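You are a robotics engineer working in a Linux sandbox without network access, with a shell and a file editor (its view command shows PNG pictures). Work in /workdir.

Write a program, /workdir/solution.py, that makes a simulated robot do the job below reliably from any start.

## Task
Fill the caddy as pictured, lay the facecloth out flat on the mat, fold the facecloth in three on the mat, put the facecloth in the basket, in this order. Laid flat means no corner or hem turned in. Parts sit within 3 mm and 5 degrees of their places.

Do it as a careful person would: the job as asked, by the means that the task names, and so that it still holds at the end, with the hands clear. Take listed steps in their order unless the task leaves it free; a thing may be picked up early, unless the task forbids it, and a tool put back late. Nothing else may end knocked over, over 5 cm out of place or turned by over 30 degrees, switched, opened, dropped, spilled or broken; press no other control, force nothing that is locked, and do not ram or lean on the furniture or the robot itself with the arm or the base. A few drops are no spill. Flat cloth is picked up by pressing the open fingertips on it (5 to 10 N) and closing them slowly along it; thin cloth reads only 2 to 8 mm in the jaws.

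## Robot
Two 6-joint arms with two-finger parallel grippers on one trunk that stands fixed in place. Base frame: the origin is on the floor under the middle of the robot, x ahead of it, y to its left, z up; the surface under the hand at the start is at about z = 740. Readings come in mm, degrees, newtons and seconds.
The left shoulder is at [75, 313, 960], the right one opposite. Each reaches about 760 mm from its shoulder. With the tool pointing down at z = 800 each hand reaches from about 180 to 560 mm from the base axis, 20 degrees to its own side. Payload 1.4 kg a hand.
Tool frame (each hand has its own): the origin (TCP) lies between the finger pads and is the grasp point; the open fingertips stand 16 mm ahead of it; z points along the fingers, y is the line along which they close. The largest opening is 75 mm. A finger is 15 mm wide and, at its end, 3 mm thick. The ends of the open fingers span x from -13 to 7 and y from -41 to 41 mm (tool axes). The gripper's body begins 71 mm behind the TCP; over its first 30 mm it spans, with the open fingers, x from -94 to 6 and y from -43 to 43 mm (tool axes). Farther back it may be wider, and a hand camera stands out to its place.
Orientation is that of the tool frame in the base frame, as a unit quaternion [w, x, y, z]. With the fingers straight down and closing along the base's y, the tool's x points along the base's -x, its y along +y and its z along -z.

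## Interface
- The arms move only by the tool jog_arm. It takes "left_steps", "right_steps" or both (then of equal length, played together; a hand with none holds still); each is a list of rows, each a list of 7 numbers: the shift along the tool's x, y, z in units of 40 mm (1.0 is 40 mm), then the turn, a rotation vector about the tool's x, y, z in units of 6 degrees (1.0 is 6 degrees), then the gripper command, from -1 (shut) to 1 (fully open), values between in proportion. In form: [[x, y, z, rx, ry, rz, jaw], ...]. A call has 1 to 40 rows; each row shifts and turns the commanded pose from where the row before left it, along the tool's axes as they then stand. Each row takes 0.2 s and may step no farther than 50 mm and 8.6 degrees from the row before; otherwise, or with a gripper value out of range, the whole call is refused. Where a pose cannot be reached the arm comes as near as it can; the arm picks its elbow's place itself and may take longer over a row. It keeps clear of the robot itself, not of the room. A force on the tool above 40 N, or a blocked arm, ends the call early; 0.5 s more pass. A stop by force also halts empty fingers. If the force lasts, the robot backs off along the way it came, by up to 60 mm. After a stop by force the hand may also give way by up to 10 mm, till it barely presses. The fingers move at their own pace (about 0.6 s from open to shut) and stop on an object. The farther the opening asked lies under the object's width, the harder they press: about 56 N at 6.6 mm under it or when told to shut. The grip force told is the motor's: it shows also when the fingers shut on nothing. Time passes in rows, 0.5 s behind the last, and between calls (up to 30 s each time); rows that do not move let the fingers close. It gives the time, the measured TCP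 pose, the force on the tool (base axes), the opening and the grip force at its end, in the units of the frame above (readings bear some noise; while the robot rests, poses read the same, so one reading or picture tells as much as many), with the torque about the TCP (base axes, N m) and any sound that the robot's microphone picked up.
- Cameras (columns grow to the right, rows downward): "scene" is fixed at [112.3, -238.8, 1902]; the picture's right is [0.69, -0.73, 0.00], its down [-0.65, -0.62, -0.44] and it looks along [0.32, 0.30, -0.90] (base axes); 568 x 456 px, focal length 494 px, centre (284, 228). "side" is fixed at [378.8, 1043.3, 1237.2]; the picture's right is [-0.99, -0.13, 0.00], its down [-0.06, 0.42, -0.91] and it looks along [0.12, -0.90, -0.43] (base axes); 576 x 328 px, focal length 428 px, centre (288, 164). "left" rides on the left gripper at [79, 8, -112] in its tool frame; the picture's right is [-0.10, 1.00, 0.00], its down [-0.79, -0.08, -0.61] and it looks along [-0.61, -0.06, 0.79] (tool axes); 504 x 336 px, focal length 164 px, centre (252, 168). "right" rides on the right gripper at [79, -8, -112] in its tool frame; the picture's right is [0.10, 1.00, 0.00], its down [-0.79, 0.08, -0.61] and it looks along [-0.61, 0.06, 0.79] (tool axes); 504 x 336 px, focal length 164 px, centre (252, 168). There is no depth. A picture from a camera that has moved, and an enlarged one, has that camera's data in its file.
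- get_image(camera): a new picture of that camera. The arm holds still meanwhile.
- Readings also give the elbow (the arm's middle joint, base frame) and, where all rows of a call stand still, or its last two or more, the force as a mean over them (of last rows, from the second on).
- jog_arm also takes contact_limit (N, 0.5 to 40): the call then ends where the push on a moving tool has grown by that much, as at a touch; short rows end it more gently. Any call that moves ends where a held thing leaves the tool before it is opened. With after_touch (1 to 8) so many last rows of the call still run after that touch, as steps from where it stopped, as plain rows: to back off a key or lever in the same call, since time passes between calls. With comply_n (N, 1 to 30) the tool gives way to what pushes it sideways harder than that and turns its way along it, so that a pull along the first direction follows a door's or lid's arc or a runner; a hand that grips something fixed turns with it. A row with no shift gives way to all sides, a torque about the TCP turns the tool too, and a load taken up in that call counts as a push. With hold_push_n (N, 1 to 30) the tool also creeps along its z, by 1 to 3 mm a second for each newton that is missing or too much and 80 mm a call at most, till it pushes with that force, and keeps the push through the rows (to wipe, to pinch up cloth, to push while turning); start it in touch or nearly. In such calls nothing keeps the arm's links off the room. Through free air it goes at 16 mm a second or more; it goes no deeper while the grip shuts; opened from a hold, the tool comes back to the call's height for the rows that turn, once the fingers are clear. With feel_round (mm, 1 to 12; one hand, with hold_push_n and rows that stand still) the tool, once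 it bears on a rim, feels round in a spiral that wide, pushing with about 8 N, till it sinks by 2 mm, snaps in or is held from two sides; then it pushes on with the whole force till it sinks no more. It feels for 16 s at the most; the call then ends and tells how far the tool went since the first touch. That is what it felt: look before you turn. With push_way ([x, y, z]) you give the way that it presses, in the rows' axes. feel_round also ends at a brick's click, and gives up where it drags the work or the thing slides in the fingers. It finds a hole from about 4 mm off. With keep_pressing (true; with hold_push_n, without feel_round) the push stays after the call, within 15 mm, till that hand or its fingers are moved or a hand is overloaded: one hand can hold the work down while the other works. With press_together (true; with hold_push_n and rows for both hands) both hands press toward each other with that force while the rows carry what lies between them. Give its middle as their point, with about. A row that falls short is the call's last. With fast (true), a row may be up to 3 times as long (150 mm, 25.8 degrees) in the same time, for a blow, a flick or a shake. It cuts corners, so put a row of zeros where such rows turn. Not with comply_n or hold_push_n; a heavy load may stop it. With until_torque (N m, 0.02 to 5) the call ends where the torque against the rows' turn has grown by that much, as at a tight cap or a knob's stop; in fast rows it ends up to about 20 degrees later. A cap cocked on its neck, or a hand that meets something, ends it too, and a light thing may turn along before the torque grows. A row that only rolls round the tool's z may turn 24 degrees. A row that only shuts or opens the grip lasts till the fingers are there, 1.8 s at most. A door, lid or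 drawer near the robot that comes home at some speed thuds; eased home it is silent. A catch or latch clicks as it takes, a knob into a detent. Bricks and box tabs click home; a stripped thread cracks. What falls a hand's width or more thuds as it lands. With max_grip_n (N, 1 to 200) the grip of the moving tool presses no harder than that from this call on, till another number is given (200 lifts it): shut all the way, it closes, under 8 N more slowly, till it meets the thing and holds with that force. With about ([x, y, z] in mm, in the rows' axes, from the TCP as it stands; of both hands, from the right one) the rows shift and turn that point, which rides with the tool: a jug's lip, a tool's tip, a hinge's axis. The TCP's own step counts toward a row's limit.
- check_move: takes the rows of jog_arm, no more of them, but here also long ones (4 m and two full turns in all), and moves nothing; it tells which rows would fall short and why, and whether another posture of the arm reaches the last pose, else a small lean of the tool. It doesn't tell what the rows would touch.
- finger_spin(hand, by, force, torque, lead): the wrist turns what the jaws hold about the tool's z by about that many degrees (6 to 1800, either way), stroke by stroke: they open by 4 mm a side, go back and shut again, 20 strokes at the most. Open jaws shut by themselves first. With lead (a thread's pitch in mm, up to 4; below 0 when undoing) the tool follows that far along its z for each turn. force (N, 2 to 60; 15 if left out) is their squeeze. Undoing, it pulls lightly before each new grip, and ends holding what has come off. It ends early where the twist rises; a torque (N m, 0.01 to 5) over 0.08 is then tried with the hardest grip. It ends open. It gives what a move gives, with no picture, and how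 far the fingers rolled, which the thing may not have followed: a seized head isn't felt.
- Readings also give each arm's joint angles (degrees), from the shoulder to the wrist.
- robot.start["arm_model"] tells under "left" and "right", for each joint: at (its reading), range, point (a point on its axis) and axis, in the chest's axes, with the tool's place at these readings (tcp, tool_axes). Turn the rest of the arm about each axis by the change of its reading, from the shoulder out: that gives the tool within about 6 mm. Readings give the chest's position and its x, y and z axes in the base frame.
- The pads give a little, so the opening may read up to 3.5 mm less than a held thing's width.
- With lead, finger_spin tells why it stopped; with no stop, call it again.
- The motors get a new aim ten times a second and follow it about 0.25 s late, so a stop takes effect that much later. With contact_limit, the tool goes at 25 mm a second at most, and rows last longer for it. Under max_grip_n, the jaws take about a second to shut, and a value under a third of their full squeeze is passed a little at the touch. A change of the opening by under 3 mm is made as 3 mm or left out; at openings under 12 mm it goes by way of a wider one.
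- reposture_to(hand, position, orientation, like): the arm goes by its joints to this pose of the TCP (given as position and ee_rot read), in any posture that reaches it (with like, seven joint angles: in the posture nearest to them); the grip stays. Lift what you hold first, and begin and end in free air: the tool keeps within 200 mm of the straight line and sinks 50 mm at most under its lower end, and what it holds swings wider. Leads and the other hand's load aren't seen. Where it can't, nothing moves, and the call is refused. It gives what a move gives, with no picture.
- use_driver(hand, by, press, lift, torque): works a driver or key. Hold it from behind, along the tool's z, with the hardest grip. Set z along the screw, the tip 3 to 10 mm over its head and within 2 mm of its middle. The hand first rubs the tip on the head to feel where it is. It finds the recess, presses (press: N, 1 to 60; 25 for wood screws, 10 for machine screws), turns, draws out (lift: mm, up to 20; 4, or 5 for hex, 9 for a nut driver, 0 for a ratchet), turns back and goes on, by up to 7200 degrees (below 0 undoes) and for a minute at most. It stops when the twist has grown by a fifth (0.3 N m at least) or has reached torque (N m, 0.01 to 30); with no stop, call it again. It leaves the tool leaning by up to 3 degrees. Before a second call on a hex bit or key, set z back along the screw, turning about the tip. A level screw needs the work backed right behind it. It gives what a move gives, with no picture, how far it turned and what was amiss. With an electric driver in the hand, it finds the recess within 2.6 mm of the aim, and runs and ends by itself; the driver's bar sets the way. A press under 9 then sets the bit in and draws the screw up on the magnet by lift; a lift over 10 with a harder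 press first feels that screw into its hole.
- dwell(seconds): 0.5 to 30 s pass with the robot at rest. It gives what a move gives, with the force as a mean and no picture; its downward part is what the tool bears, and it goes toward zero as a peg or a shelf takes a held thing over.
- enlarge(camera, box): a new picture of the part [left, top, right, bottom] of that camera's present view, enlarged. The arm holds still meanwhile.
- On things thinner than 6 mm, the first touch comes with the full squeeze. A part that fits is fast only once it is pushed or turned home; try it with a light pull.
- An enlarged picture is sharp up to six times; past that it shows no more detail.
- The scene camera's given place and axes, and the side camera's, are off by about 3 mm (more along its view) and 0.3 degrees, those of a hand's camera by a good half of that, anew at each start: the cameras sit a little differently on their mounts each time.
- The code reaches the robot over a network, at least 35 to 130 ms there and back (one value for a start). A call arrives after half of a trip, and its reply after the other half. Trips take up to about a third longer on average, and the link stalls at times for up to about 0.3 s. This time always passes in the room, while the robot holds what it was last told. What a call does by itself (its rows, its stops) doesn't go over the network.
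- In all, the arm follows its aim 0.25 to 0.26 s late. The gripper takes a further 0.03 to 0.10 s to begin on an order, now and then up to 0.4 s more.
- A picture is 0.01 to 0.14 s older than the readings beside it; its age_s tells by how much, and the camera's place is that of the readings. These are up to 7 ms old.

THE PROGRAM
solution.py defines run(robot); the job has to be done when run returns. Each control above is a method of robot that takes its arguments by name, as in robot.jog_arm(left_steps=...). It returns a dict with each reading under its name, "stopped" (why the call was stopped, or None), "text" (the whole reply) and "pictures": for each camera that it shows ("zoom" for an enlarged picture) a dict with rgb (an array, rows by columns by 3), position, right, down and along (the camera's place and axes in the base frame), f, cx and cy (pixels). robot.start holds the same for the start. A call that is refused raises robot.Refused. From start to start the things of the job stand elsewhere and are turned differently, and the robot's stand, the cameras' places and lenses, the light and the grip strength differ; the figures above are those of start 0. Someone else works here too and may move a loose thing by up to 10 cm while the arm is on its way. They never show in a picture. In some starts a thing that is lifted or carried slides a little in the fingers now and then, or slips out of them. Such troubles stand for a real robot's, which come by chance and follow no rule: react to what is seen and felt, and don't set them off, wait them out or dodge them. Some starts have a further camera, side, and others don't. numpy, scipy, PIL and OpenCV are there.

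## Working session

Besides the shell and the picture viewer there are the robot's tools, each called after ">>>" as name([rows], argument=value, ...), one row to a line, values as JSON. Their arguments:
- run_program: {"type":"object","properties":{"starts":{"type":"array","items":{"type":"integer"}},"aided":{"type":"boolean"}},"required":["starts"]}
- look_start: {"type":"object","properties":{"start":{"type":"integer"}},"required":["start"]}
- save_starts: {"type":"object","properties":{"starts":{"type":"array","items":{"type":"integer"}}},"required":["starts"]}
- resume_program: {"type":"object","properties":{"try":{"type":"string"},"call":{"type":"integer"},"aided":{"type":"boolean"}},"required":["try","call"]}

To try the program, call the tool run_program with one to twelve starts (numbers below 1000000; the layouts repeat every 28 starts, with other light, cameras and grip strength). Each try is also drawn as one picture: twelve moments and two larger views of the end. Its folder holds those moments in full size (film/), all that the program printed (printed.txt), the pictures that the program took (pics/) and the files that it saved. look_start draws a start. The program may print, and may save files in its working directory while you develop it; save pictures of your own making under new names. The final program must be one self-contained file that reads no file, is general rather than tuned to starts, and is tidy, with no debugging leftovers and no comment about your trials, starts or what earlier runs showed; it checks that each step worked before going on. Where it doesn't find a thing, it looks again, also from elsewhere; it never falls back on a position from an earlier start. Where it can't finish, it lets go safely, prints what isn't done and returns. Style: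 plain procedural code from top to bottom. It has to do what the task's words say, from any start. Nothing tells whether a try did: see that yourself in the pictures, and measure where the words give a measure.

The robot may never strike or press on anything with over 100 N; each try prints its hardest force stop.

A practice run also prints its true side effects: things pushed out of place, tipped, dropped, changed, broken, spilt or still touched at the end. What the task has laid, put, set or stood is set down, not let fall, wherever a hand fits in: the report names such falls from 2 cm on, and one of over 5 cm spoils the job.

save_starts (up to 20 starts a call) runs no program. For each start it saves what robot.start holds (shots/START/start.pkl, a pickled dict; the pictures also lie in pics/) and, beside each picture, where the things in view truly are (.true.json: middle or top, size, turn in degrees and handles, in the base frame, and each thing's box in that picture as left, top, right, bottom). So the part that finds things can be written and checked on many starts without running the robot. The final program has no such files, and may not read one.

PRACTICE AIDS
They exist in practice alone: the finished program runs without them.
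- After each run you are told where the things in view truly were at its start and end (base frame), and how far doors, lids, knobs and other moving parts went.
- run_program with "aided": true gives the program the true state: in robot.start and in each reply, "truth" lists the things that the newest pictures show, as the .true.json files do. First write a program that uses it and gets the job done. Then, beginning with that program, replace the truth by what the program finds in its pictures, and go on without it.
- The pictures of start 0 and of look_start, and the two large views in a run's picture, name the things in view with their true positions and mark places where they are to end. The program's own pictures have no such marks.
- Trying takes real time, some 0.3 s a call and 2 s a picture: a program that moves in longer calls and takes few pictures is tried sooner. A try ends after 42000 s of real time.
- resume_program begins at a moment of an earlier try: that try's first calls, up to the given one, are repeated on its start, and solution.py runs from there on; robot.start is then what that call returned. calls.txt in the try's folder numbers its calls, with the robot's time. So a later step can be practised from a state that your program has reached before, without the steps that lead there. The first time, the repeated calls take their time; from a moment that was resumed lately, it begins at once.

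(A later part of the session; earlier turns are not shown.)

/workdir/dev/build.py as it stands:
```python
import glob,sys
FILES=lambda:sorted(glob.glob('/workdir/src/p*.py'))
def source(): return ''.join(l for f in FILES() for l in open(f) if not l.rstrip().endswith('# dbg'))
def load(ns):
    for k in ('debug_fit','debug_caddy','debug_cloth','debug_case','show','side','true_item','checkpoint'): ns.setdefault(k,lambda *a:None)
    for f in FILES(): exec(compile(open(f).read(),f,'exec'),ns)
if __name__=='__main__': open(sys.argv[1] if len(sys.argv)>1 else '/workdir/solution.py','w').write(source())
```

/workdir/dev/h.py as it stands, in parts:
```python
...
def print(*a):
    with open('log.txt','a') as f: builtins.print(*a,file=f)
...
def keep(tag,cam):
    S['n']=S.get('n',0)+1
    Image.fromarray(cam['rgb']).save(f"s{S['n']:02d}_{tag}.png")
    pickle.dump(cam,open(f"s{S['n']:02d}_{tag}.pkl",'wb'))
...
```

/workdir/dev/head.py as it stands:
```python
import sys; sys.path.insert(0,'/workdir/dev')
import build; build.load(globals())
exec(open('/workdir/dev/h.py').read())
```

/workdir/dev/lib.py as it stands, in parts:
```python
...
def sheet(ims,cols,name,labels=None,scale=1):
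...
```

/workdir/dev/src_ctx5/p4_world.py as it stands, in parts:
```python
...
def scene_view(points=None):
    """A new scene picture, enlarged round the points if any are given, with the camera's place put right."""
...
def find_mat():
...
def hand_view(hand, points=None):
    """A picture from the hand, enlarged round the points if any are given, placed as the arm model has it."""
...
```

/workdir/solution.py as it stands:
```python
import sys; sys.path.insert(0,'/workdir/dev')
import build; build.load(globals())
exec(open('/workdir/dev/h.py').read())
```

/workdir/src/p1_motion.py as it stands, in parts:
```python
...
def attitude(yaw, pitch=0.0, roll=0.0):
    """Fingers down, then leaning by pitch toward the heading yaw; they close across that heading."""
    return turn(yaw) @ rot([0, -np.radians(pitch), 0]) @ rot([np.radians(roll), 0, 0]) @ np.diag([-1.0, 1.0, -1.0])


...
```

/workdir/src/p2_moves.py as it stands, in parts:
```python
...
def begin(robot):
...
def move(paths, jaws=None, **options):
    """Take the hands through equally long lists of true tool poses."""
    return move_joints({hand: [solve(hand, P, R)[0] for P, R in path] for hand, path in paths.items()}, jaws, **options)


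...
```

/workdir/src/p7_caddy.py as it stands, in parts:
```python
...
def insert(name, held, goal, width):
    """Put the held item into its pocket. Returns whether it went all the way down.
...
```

View /workdir/v/a.png

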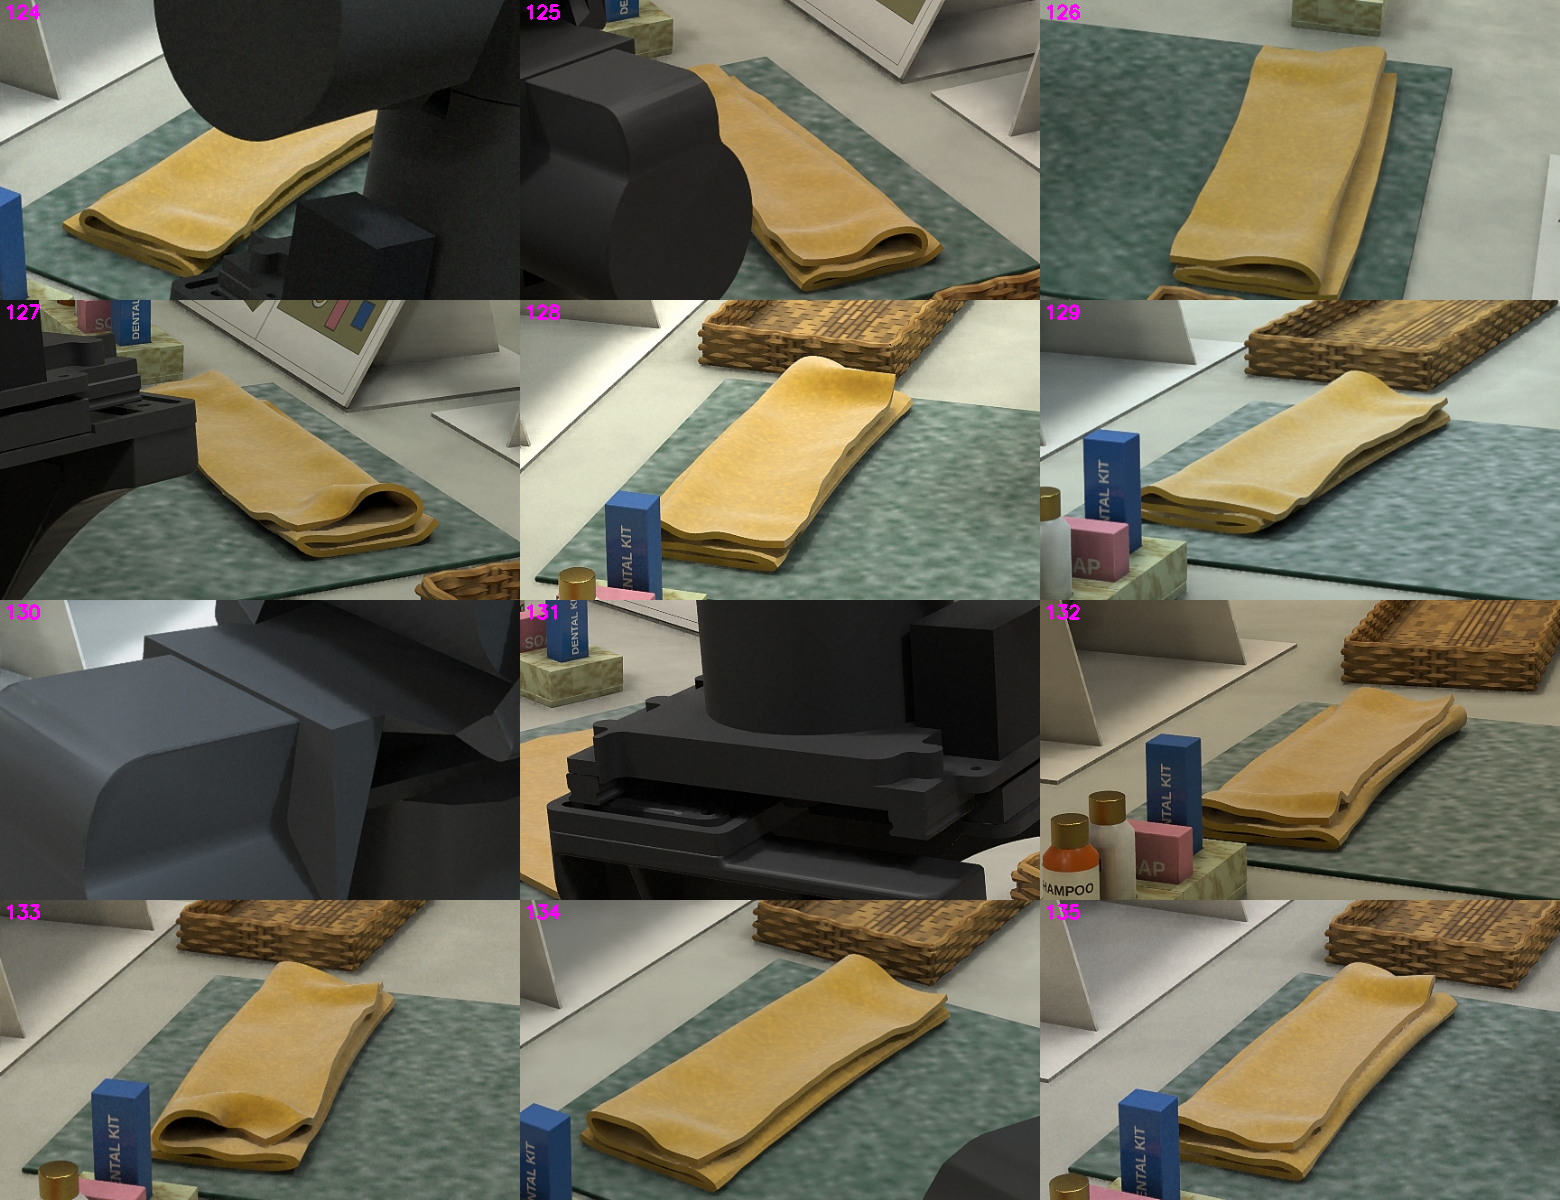

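```bash
cd /workdir && cp solution.py /tmp/sol_dev.py && cat dev/head.py > solution.py && cat >> solution.py <<'EOF'
def run(robot):
    begin(robot); find_mat()
    m=S['mat'][:2]
    keep('card',scene_view(np.array([at(m+[x,y],z) for x,z in ((225,740),(350,950)) for y in (130,500)])))
    P=at(m+[30,300],930)
    move({'left':[(P,attitude(0,70))]},straight=False,still=2)
    keep('cardhand',hand_view('left',np.array([at(m+[x,y],z) for x,z in ((225,740),(350,950)) for y in (130,500)])))
EOF
```

```text
(no output)
```

>>> run_program(starts=[126,129], aided=true)

```text
start 126: the program ran to its end; ended at 9 s after 6 calls; force stops 0; side effects: none; picture: runs/018_start126/film.png
truly, at the start (base frame, mm): orange shampoo bottle middle [356.0, 324.0, 778.0], turned -154.0 degrees; white lotion bottle middle [462.0, 382.0, 778.0], turned -120.0 degrees; pink soap pack middle [320.0, 178.0, 764.0], turned -6.0 degrees; blue dental kit middle [454.0, 224.0, 782.0], turned -89.0 degrees; facecloth middle [369.0, -428.0, 762.0], its own corners [[387.0, -430.0, 743.0], [365.0, -522.0, 744.0], [399.0, -446.0, 801.0], [360.0, -295.0, 743.0]], 27% lying open; mat top [470.0, -40.0, 744.0], turned -90.0 degrees; basket top [564.0, -407.0, 744.0], turned -95.0 degrees; onyx caddy middle [550.0, 260.0, 754.0], turned -90.0 degrees; basket middle [564.0, -407.0, 756.0], turned -95.0 degrees
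truly, at the end (base frame, mm): orange shampoo bottle middle [356.0, 324.0, 778.0], turned -154.0 degrees; white lotion bottle middle [462.0, 382.0, 778.0], turned -120.0 degrees; pink soap pack middle [320.0, 178.0, 764.0], turned -6.0 degrees; blue dental kit middle [454.0, 224.0, 782.0], turned -89.0 degrees; facecloth middle [369.0, -428.0, 762.0], its own corners [[387.0, -430.0, 743.0], [365.0, -522.0, 744.0], [399.0, -446.0, 801.0], [360.0, -295.0, 743.0]], 27% lying open; mat top [470.0, -40.0, 744.0], turned -90.0 degrees; basket top [564.0, -407.0, 744.0], turned -95.0 degrees; onyx caddy middle [550.0, 260.0, 754.0], turned -90.0 degrees; caddy leaflet middle [840.0, 264.0, 873.0], turned -88.0 degrees; spectacle case middle [395.0, -785.0, 753.0], turned -4.0 degrees; perfume middle [475.0, -700.0, 753.0], turned 2.0 degrees

start 129: the program ran to its end; ended at 8 s after 6 calls; force stops 0; side effects: none; picture: runs/018_start129/film.png
truly, at the start (base frame, mm): orange shampoo bottle middle [442.0, 368.0, 778.0], turned 79.0 degrees; white lotion bottle middle [305.0, 490.0, 778.0], turned 147.0 degrees; pink soap pack middle [413.0, 493.0, 764.0], turned 115.0 degrees; blue dental kit middle [314.0, 357.0, 782.0], turned -61.0 degrees; facecloth middle [400.0, -274.0, 760.0], its own corners [[423.0, -266.0, 743.0], [426.0, -367.0, 752.0], [297.0, -378.0, 745.0], [397.0, -143.0, 743.0]], 35% lying open; mat top [470.0, 110.0, 744.0], turned -90.0 degrees; basket top [600.0, -316.0, 744.0], turned -91.0 degrees; onyx caddy middle [550.0, 410.0, 754.0], turned -90.0 degrees
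truly, at the end (base frame, mm): orange shampoo bottle middle [442.0, 368.0, 778.0], turned 79.0 degrees; white lotion bottle middle [305.0, 490.0, 778.0], turned 147.0 degrees; pink soap pack middle [413.0, 493.0, 764.0], turned 115.0 degrees; blue dental kit middle [314.0, 357.0, 782.0], turned -61.0 degrees; facecloth middle [400.0, -274.0, 760.0], its own corners [[423.0, -266.0, 743.0], [426.0, -367.0, 752.0], [297.0, -378.0, 745.0], [397.0, -143.0, 743.0]], 35% lying open; mat top [470.0, 110.0, 744.0], turned -90.0 degrees; basket top [600.0, -316.0, 744.0], turned -91.0 degrees; onyx caddy middle [550.0, 410.0, 754.0], turned -90.0 degrees; caddy leaflet middle [822.0, 413.0, 873.0], turned -88.0 degrees; spectacle case middle [395.0, -635.0, 753.0], turned -4.0 degrees; mailer left front ear middle [333.0, -829.0, 741.0], turned to -0.0 degrees (shut 90.0, open 0.0); mailer left inner wall middle [423.0, -751.0, 741.0], turned to 0.0 degrees (shut 90.0, open 0.0); perfume middle [475.0, -550.0, 753.0], turned 2.0 degrees; mailer left wall top middle [423.0, -785.0, 741.0], turned to 0.0 degrees (shut 90.0, open 0.0); mailer left outer wall middle [423.0, -820.0, 741.0], turned to -0.0 degrees (shut 90.0, open 0.0)
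truly, parts that move: mailer left front ear turns from 90 (shut) to 0 (open) degrees: -0 at the start, -0 to -0 on the way, -0 at the end; mailer left inner wall turns from 90 (shut) to 0 (open) degrees: 0 at the start, 0 to 0 on the way, 0 at the end; mailer left wall top turns from 90 (shut) to 0 (open) degrees: 0 at the start, 0 to 0 on the way, 0 at the end; mailer left outer wall turns from 90 (shut) to 0 (open) degrees: -0 at the start, -0 to -0 on the way, -0 at the end
```

```bash
cd /workdir && python3 - <<'EOF'
import sys; sys.path.insert(0,'/workdir/dev')
from lib import *
fs=sorted(glob.glob('runs/018*/s*card*.png'))
print(fs)
ims=[np.array(Image.open(f).convert('RGB')) for f in fs]
ims=[np.rot90(i,2) if 'hand' not in f else i for i,f in zip(ims,fs)]
sheet([cv2.resize(np.ascontiguousarray(i),(800,600),interpolation=cv2.INTER_CUBIC) for i in ims],2,'v/b.png',[f[-16:] for f in fs])
EOF
```

```text
['runs/018_start126/s01_card.png', 'runs/018_start126/s02_cardhand.png', 'runs/018_start129/s01_card.png', 'runs/018_start129/s02_cardhand.png']
```

View /workdir/v/b.png

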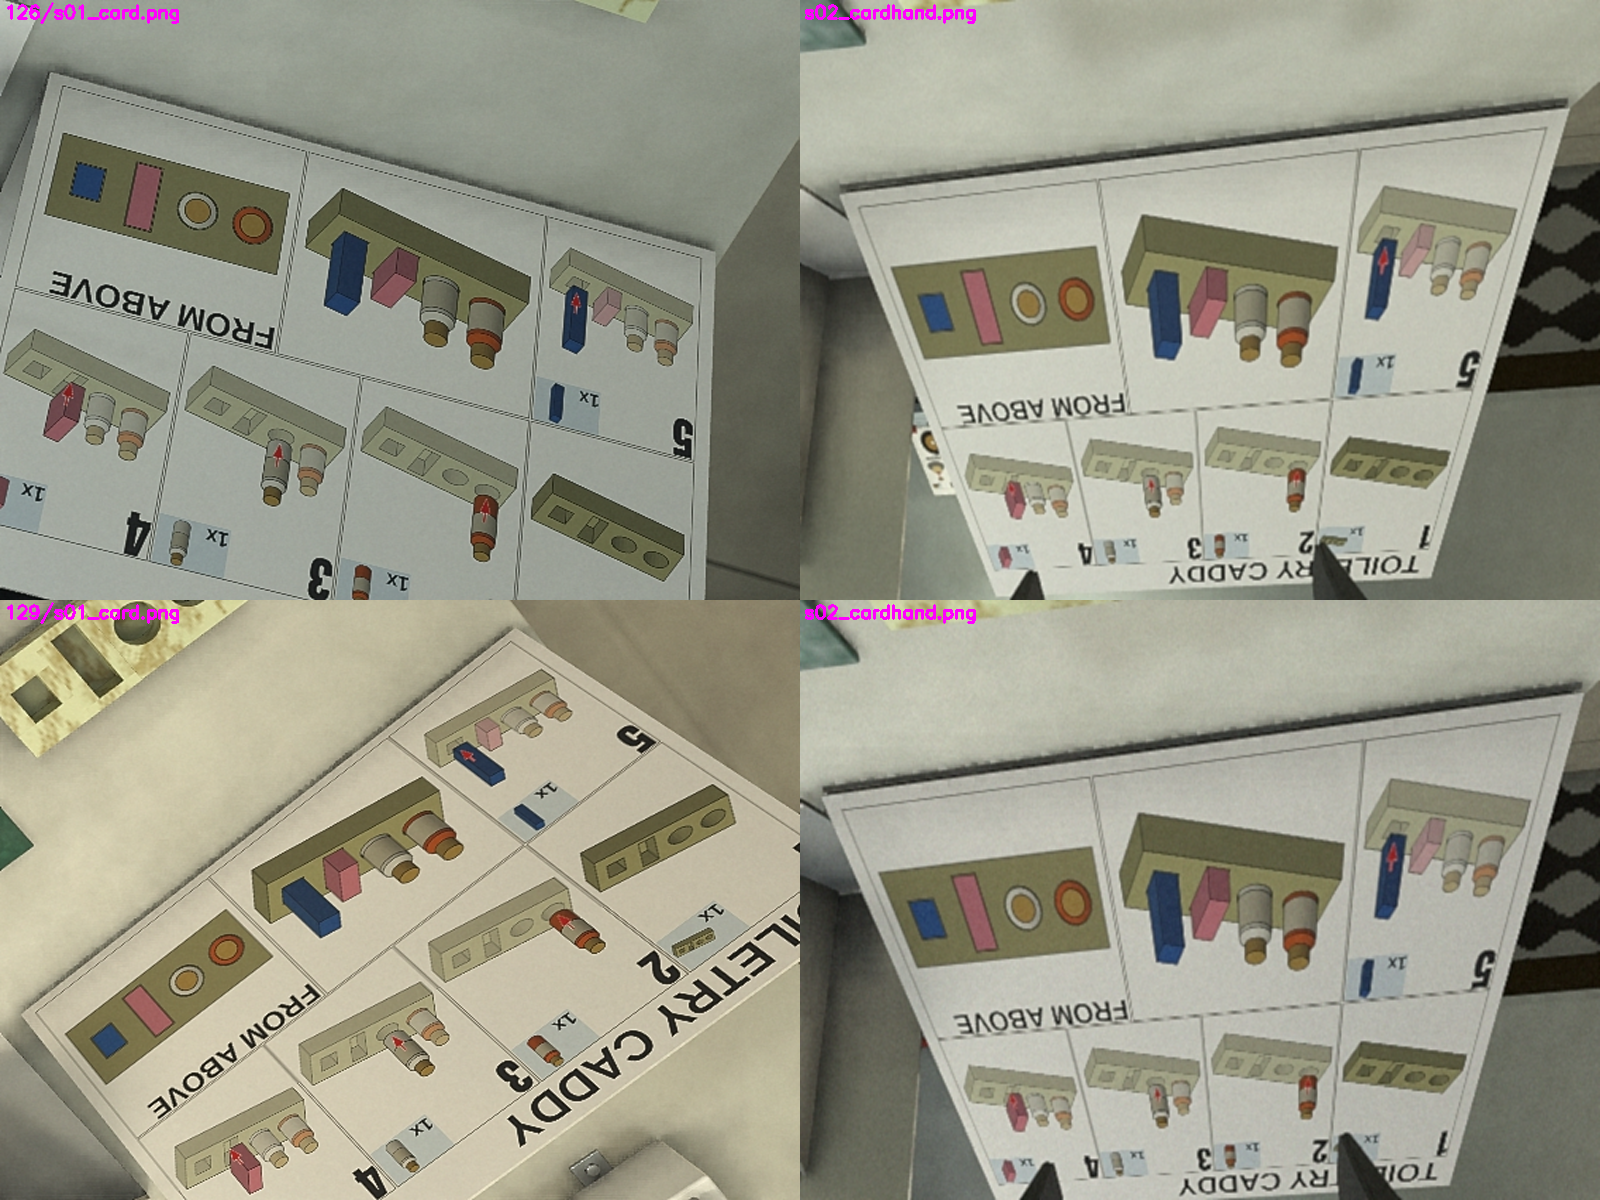

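```bash
cd /workdir && cat dev/head.py > solution.py && cat dev/head.py && cat dev/h.py && wc -l src/*.py && cat src/p1_motion.py src/p2_moves.py
```

```text
import sys; sys.path.insert(0,'/workdir/dev')
import build; build.load(globals())
exec(open('/workdir/dev/h.py').read())
# dev helpers, exec'd into the namespace of the program parts
import os, time, builtins, pickle
from PIL import Image
np.set_printoptions(precision=1,suppress=True,linewidth=200)
START=int(os.getcwd().split('start')[-1].split('_')[0]) if 'start' in os.getcwd() else -1
T0=time.time()
def print(*a):
    with open('log.txt','a') as f: builtins.print(*a,file=f)
def tr(name,r=None):
    for t in (r or S['reply']).get('truth',[]):
        if name in t['name']: return t
def show(h,tag=''):
    r=S['reply']; P,R=tool_pose(h)
    print(tag,h,r['clock'],'P',P,'lag',np.round(S['aim'][h]-angles(h),2).tolist(),'F',r.get(h+'_mean force',r[h+'_wrist_force']),'w',r[h+'_grip_width'],r[h+'_grip_force'],r['stopped'] or '')
def keep(tag,cam):
    S['n']=S.get('n',0)+1
    Image.fromarray(cam['rgb']).save(f"s{S['n']:02d}_{tag}.png")
    pickle.dump(cam,open(f"s{S['n']:02d}_{tag}.pkl",'wb'))
def snap(tag,p,rad,cams=('side',)):
    for cam in cams:
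        if cam in HANDS: r=S['robot'].get_image(camera=cam); z=r['pictures'][cam]
        else:
            if 'cams' not in S: S['cams']=dict(S['robot'].start.get('pictures',{}))
            if cam not in S['cams']: S['cams'][cam]=S['robot'].get_image(camera=cam)['pictures'][cam]
            c=S['cams'][cam]; u=project(c,p); k=c['f']*rad/norm(np.array(p)-c['position'])
            H,W=c['rgb'].shape[:2]
            r=S['robot'].enlarge(camera=cam,box=[int(max(0,u[0]-k)),int(max(0,u[1]-k*H/W)),int(min(W,u[0]+k)),int(min(H,u[1]+k*H/W))]); z=r['pictures']['zoom']
        keep(tag,z)
    t=tr('facecloth',r)
    if t: print(tag,np.array(t['own_corners']).astype(int).tolist(),t['lies_open'],t['top_z'])
    return t
def checkpoint(name):
    r=S['robot'].dwell(seconds=0.5); 
    pickle.dump({k:v for k,v in S.items() if k not in('robot','reply')},open(f'ck_{name}.pkl','wb')); print('CHECKPOINT',name,r['clock'])
def restore(robot,path):
    S.update(pickle.load(open(path,'rb'))); S['robot']=robot; S['reply']=robot.start; S['n']=0
def _draw(cam,edges,vis,col,im):
    for p in project(cam,edges[vis,0]):
        if 0<=p[0]<im.shape[1] and 0<=p[1]<im.shape[0]: im[int(p[1]),int(p[0])]=col
def debug_fit(tag,cam,name,pose,share):
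    print(tag,S.get('n',0)+1,name,None if pose is None else (pose[0],np.degrees(rotvec(pose[1]))),round(share,2))
    S['n']=S.get('n',0)+1; im=cam['rgb'].copy()
    if pose is not None:
        _,e,_,v=item_edges(cam,name,pose); _draw(cam,e,v,(0,255,0),im)
    S['dbg']=(f"s{S['n']:02d}_{tag}.png",im); Image.fromarray(im).save(S['dbg'][0])
    pickle.dump(dict(cam=cam,name=name,pose=pose,tool=tool_pose('left'),caddy=S['caddy'],mat=S['mat'],items=dict(S['items']),seated=list(S['seated']),case=S.pop('case',None)),open(f"s{S['n']:02d}_{tag}.pkl",'wb'))
def debug_caddy(m,x,found):
    print('caddy fit',np.round(x,2).tolist(),found.sum(),len(found))
    _draw(m[0],m[1],m[3],(255,0,255),S['dbg'][1]); Image.fromarray(S['dbg'][1]).save(S['dbg'][0])
def debug_cloth(cam,cloth):
    keep('cloth',cam)
    t=tr('facecloth',S['robot'].dwell(seconds=0.5)) if 'truth' in S['start'] else None
    print('LOOK',S['n'],round(S['reply']['clock']),cloth and round(cloth['area']/CLOTH**2,3),t and (np.array(t['own_corners']).astype(int).tolist(),t['lies_open'],t['top_z']))
def side(tag,p=None,rad=220):
    cams=('side',) if 'side' in S['start']['pictures'] else ('scene',)
    snap(tag,at(S['mat'],780) if p is None else p,rad,cams)

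def debug_case(view,name,pose,spread,lowest): S['case']=(pose,spread,lowest)
TN={'shampoo':'shampoo','lotion':'lotion','soap':'soap','dental kit':'dental'}
def true_item(name):
    """true foot minus the middle of the pocket's rim, and tilt"""
    c=tr('onyx caddy')
    if c: S['tc']=c
    t=tr(TN[name])
    if t is None or 'tc' not in S: return ''
    c=S['tc']; p=at(c['centre'],768)+turn(c['yaw']+90)[:,1]*POCKETS[name][0]
    return f"TRUE {np.array(t['centre'])-UP*ITEMS[name][1][2]/2-p} tilt {t.get('tilt')} yaw {t['yaw']}"
TRIES,ROUNDS=9,1
  141 src/p1_motion.py
  232 src/p2_moves.py
  141 src/p3_vision.py
  246 src/p4_world.py
  176 src/p5_items.py
  158 src/p6_plan.py
  305 src/p7_caddy.py
  164 src/p8_see_cloth.py
  371 src/p9_cloth.py
   42 src/pz_run.py
 1976 total
"""Fill the toiletry caddy, lay the facecloth flat, fold it in three and put it in the basket."""
from itertools import islice, product

import cv2
import numpy as np
from scipy import ndimage
from scipy.optimize import least_squares
from scipy.spatial.transform import Rotation

HANDS = ("left", "right")
SIDE = {"left": 1, "right": -1}
JOINTS = [0, 1, 3, 4, 5, 6]                 # the third reading belongs to no real joint
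TABLE = 740.0
UP = np.array([0.0, 0.0, 1.0])
TIP = np.array([-3.0, 0.0, 16.0])           # middle of the fingertips, tool frame

S = {}                                      # the robot, its last reply and what has been learnt


# ---------------------------------------------------------------- geometry

def vec(*values):
    return np.array(values, float)


def norm(v):
    return float(np.linalg.norm(v))


def unit(v):
    return np.asarray(v, float) / max(norm(v), 1e-9)


def at(xy, z):
    return vec(xy[0], xy[1], z)


def rot(v):
    return Rotation.from_rotvec(v).as_matrix()


def rotvec(R):
    return Rotation.from_matrix(R).as_rotvec()


def turn(degrees):
    return rot(UP * np.radians(degrees))


def heading(v):
    return float(np.degrees(np.arctan2(v[1], v[0])))


def direction(degrees):
    return vec(np.cos(np.radians(degrees)), np.sin(np.radians(degrees)))


def wrap(degrees, period=360.0):
    return (degrees + period / 2) % period - period / 2


def attitude(yaw, pitch=0.0, roll=0.0):
    """Fingers down, then leaning by pitch toward the heading yaw; they close across that heading."""
    return turn(yaw) @ rot([0, -np.radians(pitch), 0]) @ rot([np.radians(roll), 0, 0]) @ np.diag([-1.0, 1.0, -1.0])


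def yaw_of(pose):
    return wrap(heading(pose[1][:, 1]) - 90)


def pitch_of(pose):
    return float(np.degrees(np.arccos(np.clip(-pose[1][2, 2], -1, 1))))


def combined(a, b):
    return a[0] + a[1] @ b[0], a[1] @ b[1]


def inverted(a):
    return -a[1].T @ a[0], a[1].T


def raised(pose, height):
    return pose[0] + UP * height, pose[1]


def from_shoulder(hand, p):
    return vec(p[0], p[1]) - S["arm"][hand]["points"][0][:2]


# ---------------------------------------------------------------- arm model

def load_arm(start, hand):
    model = start["arm_model"][hand]
    chest = np.array(start["chest position"])
    return {"at": np.array(model["at"])[JOINTS], "range": np.array(model["range"])[JOINTS],
            "points": np.array(model["point"])[JOINTS] + chest,
            "axes": np.array([unit(model["axis"][j]) for j in JOINTS]),
            "tcp": np.array(model["tcp"]) + chest,
            "tool": Rotation.from_matrix(np.array(model["tool_axes"]).T).as_matrix()}


def forward(hand, q):
    """Tool position and orientation at the joint angles q, and each joint's axis and a point on it."""
    arm = S["arm"][hand]
    turns = rot(arm["axes"] * np.radians(q - arm["at"])[:, None])
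    R, t, axes, points = np.eye(3), np.zeros(3), [], []
    for axis, point, Q in zip(arm["axes"], arm["points"], turns):
        axes.append(R @ axis)
        points.append(R @ point + t)
        t, R = t + R @ (point - Q @ point), R @ Q
    return R @ arm["tcp"] + t, R @ arm["tool"], np.array(axes), np.array(points)


def inverse(hand, P, R, q=None):
    """Joint angles for a tool pose, and the room (degrees) to the joint limits and to a straight elbow.

    Out of reach, the room is below 0 and the angles are those that come nearest.
    """
    low, high = S["arm"][hand]["range"].T
    low = np.maximum(low, [-180, -180, 15, -180, -180, -180])
    if q is None:
        q = vec(-SIDE[hand] * heading(from_shoulder(hand, P)), 35, 75, 50, 90, 0)
    best, least, damping = q, np.inf, 20.0
    for _ in range(30):
        p, r, axes, points = forward(hand, q)
        error = np.r_[P - p, 200 * rotvec(R @ r.T)]
        if norm(error) < 0.02:
            return q, float(np.minimum((q - low) * [1, 1, 0.25, 1, 1, 1], high - q).min())
        if norm(error) < least:
            if least - norm(error) < 0.002:
                break
            best, least, left, damping = q, norm(error), error, max(20.0, damping / 4)
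            J = np.r_[np.cross(axes, p - points).T, 200 * axes.T]
            pull = J.T @ left
            J = J * ~(((q <= low) & (pull < 0)) | ((q >= high) & (pull > 0)))
        else:
            damping *= 10
        step = np.degrees(np.linalg.solve(J.T @ J + damping * np.eye(6), J.T @ left))
        q = np.clip(best + step * min(1, 25 / max(1e-9, np.abs(step).max())), low, high)
    return best, -0.01 - least


# ---------------------------------------------------------------- where the hands truly are

# What lies between the readings and the truth: joint offsets, shift and tilt of the arm's base,
# shift and tilt of the hand camera on its mount.
ERROR_MEAN = np.r_[np.zeros(10), -1.0, np.zeros(6)]
ERROR_SPREAD = vec(0.7, 1.2, 1.2, 1.8, 1.8, 1.8, 7, 4, 4, 0.25, 0.4, 1.7, 1.7, 1.7, 0.2, 0.2, 0.2)
CAMERA_MOUNT = vec(79, 0, -112)
FRICTION = vec(0.22, 0.85, 0.6, 0.65, 0.55, 0.55)       # degrees by which each joint trails its command


def angles(hand):
    """The joint angles, refined by the finer reading of the TCP's position."""
    q = np.array(S["reply"][hand + "_joint angles"])[JOINTS]
    P, _, axes, points = forward(hand, q)
    lever = np.radians(np.cross(axes, P - points)).T
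    return q + lever.T @ np.linalg.solve(lever @ lever.T + 16 * np.eye(3), S["reply"][hand + "_position"] - P)


def reading(hand):
    return forward(hand, angles(hand))[:2]


def opening(hand):
    return S["reply"][hand + "_grip_width"]


def error_terms(hand, q, camera=False):
    """How each error shifts (mm) and turns (degrees) the tool, or its camera, about the TCP."""
    P, R, axes, points = forward(hand, q)

    def turning(about, pivots):
        return np.r_[np.radians(np.cross(about, P - pivots)).T, about.T]

    def shifting(ways):
        return np.r_[ways, np.zeros((3, 3))]

    mount = np.c_[shifting(R), turning(R.T, P + R @ CAMERA_MOUNT)]
    return np.c_[turning(axes, points), shifting(np.eye(3)), turning(np.eye(3)[:2], points[0]), mount * camera]


def hand_error(hand, q, camera=False):
    information, weighted = S["errors"][hand]
    return error_terms(hand, q, camera) @ np.linalg.solve(information, weighted)


def learn_error(hand, q, seen, covariance):
    terms = error_terms(hand, q, camera=True)
    weight = np.linalg.inv(covariance + np.diag([0.8] * 3 + [0.15] * 3) ** 2)
    information, weighted = S["errors"][hand]
    S["errors"][hand] = information + terms.T @ weight @ terms, weighted + terms.T @ weight @ seen


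def tool_pose(hand):
    P, R = reading(hand)
    error = hand_error(hand, angles(hand))
    return P + error[:3], rot(np.radians(error[3:])) @ R


def solve(hand, P, R, q=None):
    """The joint readings at which the tool truly has this pose, and the room to the joint limits."""
    q, room = inverse(hand, P, R, q)
    for _ in range(2):
        error = hand_error(hand, q)
        q, room = inverse(hand, P - error[:3], rot(-np.radians(error[3:])) @ R, q)
    return q, room


def reachable(hand, poses, room=5.0):
    return all(solve(hand, P, R)[1] >= room for P, R in poses)


# ---------------------------------------------------------------- moving

def begin(robot):
    S.clear()
    S.update(robot=robot, start=robot.start, reply=robot.start, arm={}, errors={}, aim={}, jaw={},
             mat=None, caddy=None, basket=None, items={}, seated=[])
    for hand in HANDS:
        S["arm"][hand] = load_arm(robot.start, hand)
        S["errors"][hand] = np.diag(ERROR_SPREAD ** -2), ERROR_MEAN / ERROR_SPREAD ** 2
        S["aim"][hand] = angles(hand)
        S["jaw"][hand] = 75.0


def send(tracks, jaws=None, ease=False, **options):
    """Play rows that lead each hand through its list of joint aims. Returns why it stopped early, or None.

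    The fingers get their new opening at once or, with ease, little by little.
    """
    before = dict(S["jaw"])
    S["jaw"].update(jaws or {})
    count = max(len(track) for track in tracks.values())
    for first in range(0, count, 40):
        steps, played = {}, {}
        for hand, track in tracks.items():
            played[hand] = [S["aim"][hand]] + list(track[first:first + 40])
            poses = [forward(hand, q)[:2] for q in played[hand]]
            widths = np.linspace(before[hand] if ease else S["jaw"][hand], S["jaw"][hand], count + 1)[first + 1:]
            steps[hand + "_steps"] = [[*map(float, R0.T @ (P1 - P0) / 40), *map(float, np.degrees(rotvec(R0.T @ R1)) / 6),
                                       float(np.clip(width / 37.5 - 1, -1, 1))]
                                      for (P0, R0), (P1, R1), width in zip(poses, poses[1:], widths)]
        S["reply"] = S["robot"].jog_arm(**steps, **options)
        stopped = S["reply"]["stopped"]
        for hand, track in played.items():
            if not stopped and norm(forward(hand, track[-1])[0] - reading(hand)[0]) > 45:
                stopped = "fell short"
                print("FELL SHORT", [line for line in S["reply"]["text"].split("\n") if ": [" not in line])  # dbg
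        if stopped: print("STOPPED", S["reply"]["clock"], stopped[:150], count, {h: (reading(h)[0], angles(h), S["reply"][h + "_wrist_force"], np.array(t)[-12::3].round().tolist()) for h, t in played.items()})  # dbg
        for hand, track in played.items():
            S["aim"][hand] = angles(hand) if stopped else track[-1]
        if stopped:
            return stopped
    return None


def between(hand, q0, q1, count, straight):
    """Joint aims from q0 to q1, with the tool on a straight line if asked and possible, else with the joints turning evenly."""
    shares = np.arange(1, count + 1) / count
    even = [q0 + s * (q1 - q0) for s in shares]
    if not straight:
        return even
    (P0, R0), (P1, R1) = forward(hand, q0)[:2], forward(hand, q1)[:2]
    line = [inverse(hand, P0 + s * (P1 - P0), R0 @ rot(s * rotvec(R0.T @ R1)), q) for s, q in zip(shares, even)]
    return [q for q, _ in line] if min(room for _, room in line) > -15 else even


def row_length(hand, track, speed):
    poses = [forward(hand, q)[:2] for q in track]
    return max(max(norm(P1 - P0) / min(48, speed * 0.2), np.degrees(norm(rotvec(R0.T @ R1))) / 8.3)
               for (P0, R0), (P1, R1) in zip(poses, poses[1:]))


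def move_joints(goals, jaws=None, speed=240, straight=True, still=0, **options):
    """Take the hands through equally long lists of joint aims, in step with each other."""
    tracks = {hand: [S["aim"][hand]] for hand in goals}
    for leg in zip(*goals.values()):
        count, length = 1, 2.0
        while length > 1:
            parts = {hand: [tracks[hand][-1]] + between(hand, tracks[hand][-1], q, count, straight)
                     for hand, q in zip(goals, leg)}
            length = max(row_length(hand, part, speed) for hand, part in parts.items())
            if length > 1 and count > 60:
                straight = False
            count = int(np.ceil(count * length))
        for hand, part in parts.items():
            tracks[hand] += part[1:]
    return send({hand: track[1:] + track[-1:] * still for hand, track in tracks.items()}, jaws, **options)


def move(paths, jaws=None, **options):
    """Take the hands through equally long lists of true tool poses."""
    return move_joints({hand: [solve(hand, P, R)[0] for P, R in path] for hand, path in paths.items()}, jaws, **options)


def grip(jaws, rows=1, **options):
    return send({hand: [S["aim"][hand]] * rows for hand in jaws}, jaws, **options)


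def press(hand, force, rows, **options):
    """Let the tool creep straight down till it pushes with this force."""
    return grip({hand: S["jaw"][hand]}, rows, hold_push_n=force, push_way=(reading(hand)[1].T @ -UP).tolist(), **options)


def renew_aim(hand, q):
    """Give the arm an absolute aim, since a call that presses shifts the aim by an amount that is not told."""
    P, R = forward(hand, q)[:2]
    try:
        S["reply"] = S["robot"].reposture_to(hand=hand, position=P.tolist(), like=list(S["reply"][hand + "_joint angles"]),
                                             orientation=np.roll(Rotation.from_matrix(R).as_quat(), 1).tolist())
        S["aim"][hand] = q
    except S["robot"].Refused:
        import sys; print("REPOSTURE REFUSED", hand, P, sys.exc_info()[1])  # dbg
        S["aim"][hand] = angles(hand)


def creep(goals, point=np.zeros(3), insist=False, speed=60):
    """One short step to true tool poses, each joint led by its friction; point (tool frame) is kept exact.

    With insist, a joint that has stuck short of its goal is led farther than before.
    """
    aims = {}
    for hand, (P, R) in goals.items():
        q, aim = angles(hand), S["aim"][hand]
        gap = np.clip(solve(hand, P, R, q)[0] - q, -15, 15)
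        p, r, axes, points = forward(hand, q)
        lever = np.cross(axes, p + r @ point - points).T
        idle = np.where(np.abs(gap) < [0, 0, 0, 0.4, 0.4, 0.4], gap, 0)
        gap = gap - idle
        gap[:3] += np.linalg.lstsq(lever[:, :3], lever @ idle, rcond=0.05)[0]
        way = np.sign(gap) * (np.abs(gap) > [0.05, 0.08, 0.12, 0, 0, 0])
        lead = np.abs(gap) + 0.7 * FRICTION
        if insist:
            lead = np.maximum(lead, way * (aim - q) + np.minimum(np.abs(gap), 0.4 * FRICTION))
        aims[hand] = [np.where(way != 0, q + way * lead, aim)]
    return move_joints(aims, speed=speed, straight=False)


def settle(goals, tolerance=1.5, tries=4, point=np.zeros(3)):
    """Creep until every hand is at its goal. Returns whether they all are."""
    for attempt in range(tries + 1):
        off = {}
        for hand, (P, R) in goals.items():
            p, r = tool_pose(hand)
            if norm(P + R @ point - p - r @ point) > tolerance or np.degrees(norm(rotvec(R @ r.T))) > 1.2:
                off[hand] = P, R
        if not off or attempt == tries or creep(off, point, insist=attempt > 0):
            return not off


def rise(hands, height, **options):
    """Straight up to this height, the fingers leaning outward as far as the arm needs."""
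    paths = {}
    for hand in hands:
        P, R = tool_pose(hand)
        if P[2] < height - 10:
            out = unit(from_shoulder(hand, P))
            choices = [(at(P[:2] - back * out, height), rot(np.radians(lean) * vec(out[1], -out[0], 0)) @ R)
                       for back in (0, 20, 40, 80) for lean in (0, 5, 10, 20, 30)]
            paths[hand] = [next((pose for pose in choices if reachable(hand, [pose], 2)), choices[-1])]
    return move(paths, **options) if paths else None


def park(hands=HANDS):
    """Swing the hands out to the sides, where they hide nothing from the scene camera."""
    rise(hands, 880)
    rest = vec(-75, 5, 104, 62, 90, 0)
    away = [hand for hand in hands if np.abs(S["aim"][hand] - rest).max() > 5]
    if away:
        move_joints({hand: [np.r_[S["aim"][hand][0] - 15, rest[1:]], rest] if S["aim"][hand][0] > -40 else [rest] * 2
                     for hand in away}, straight=False)
```

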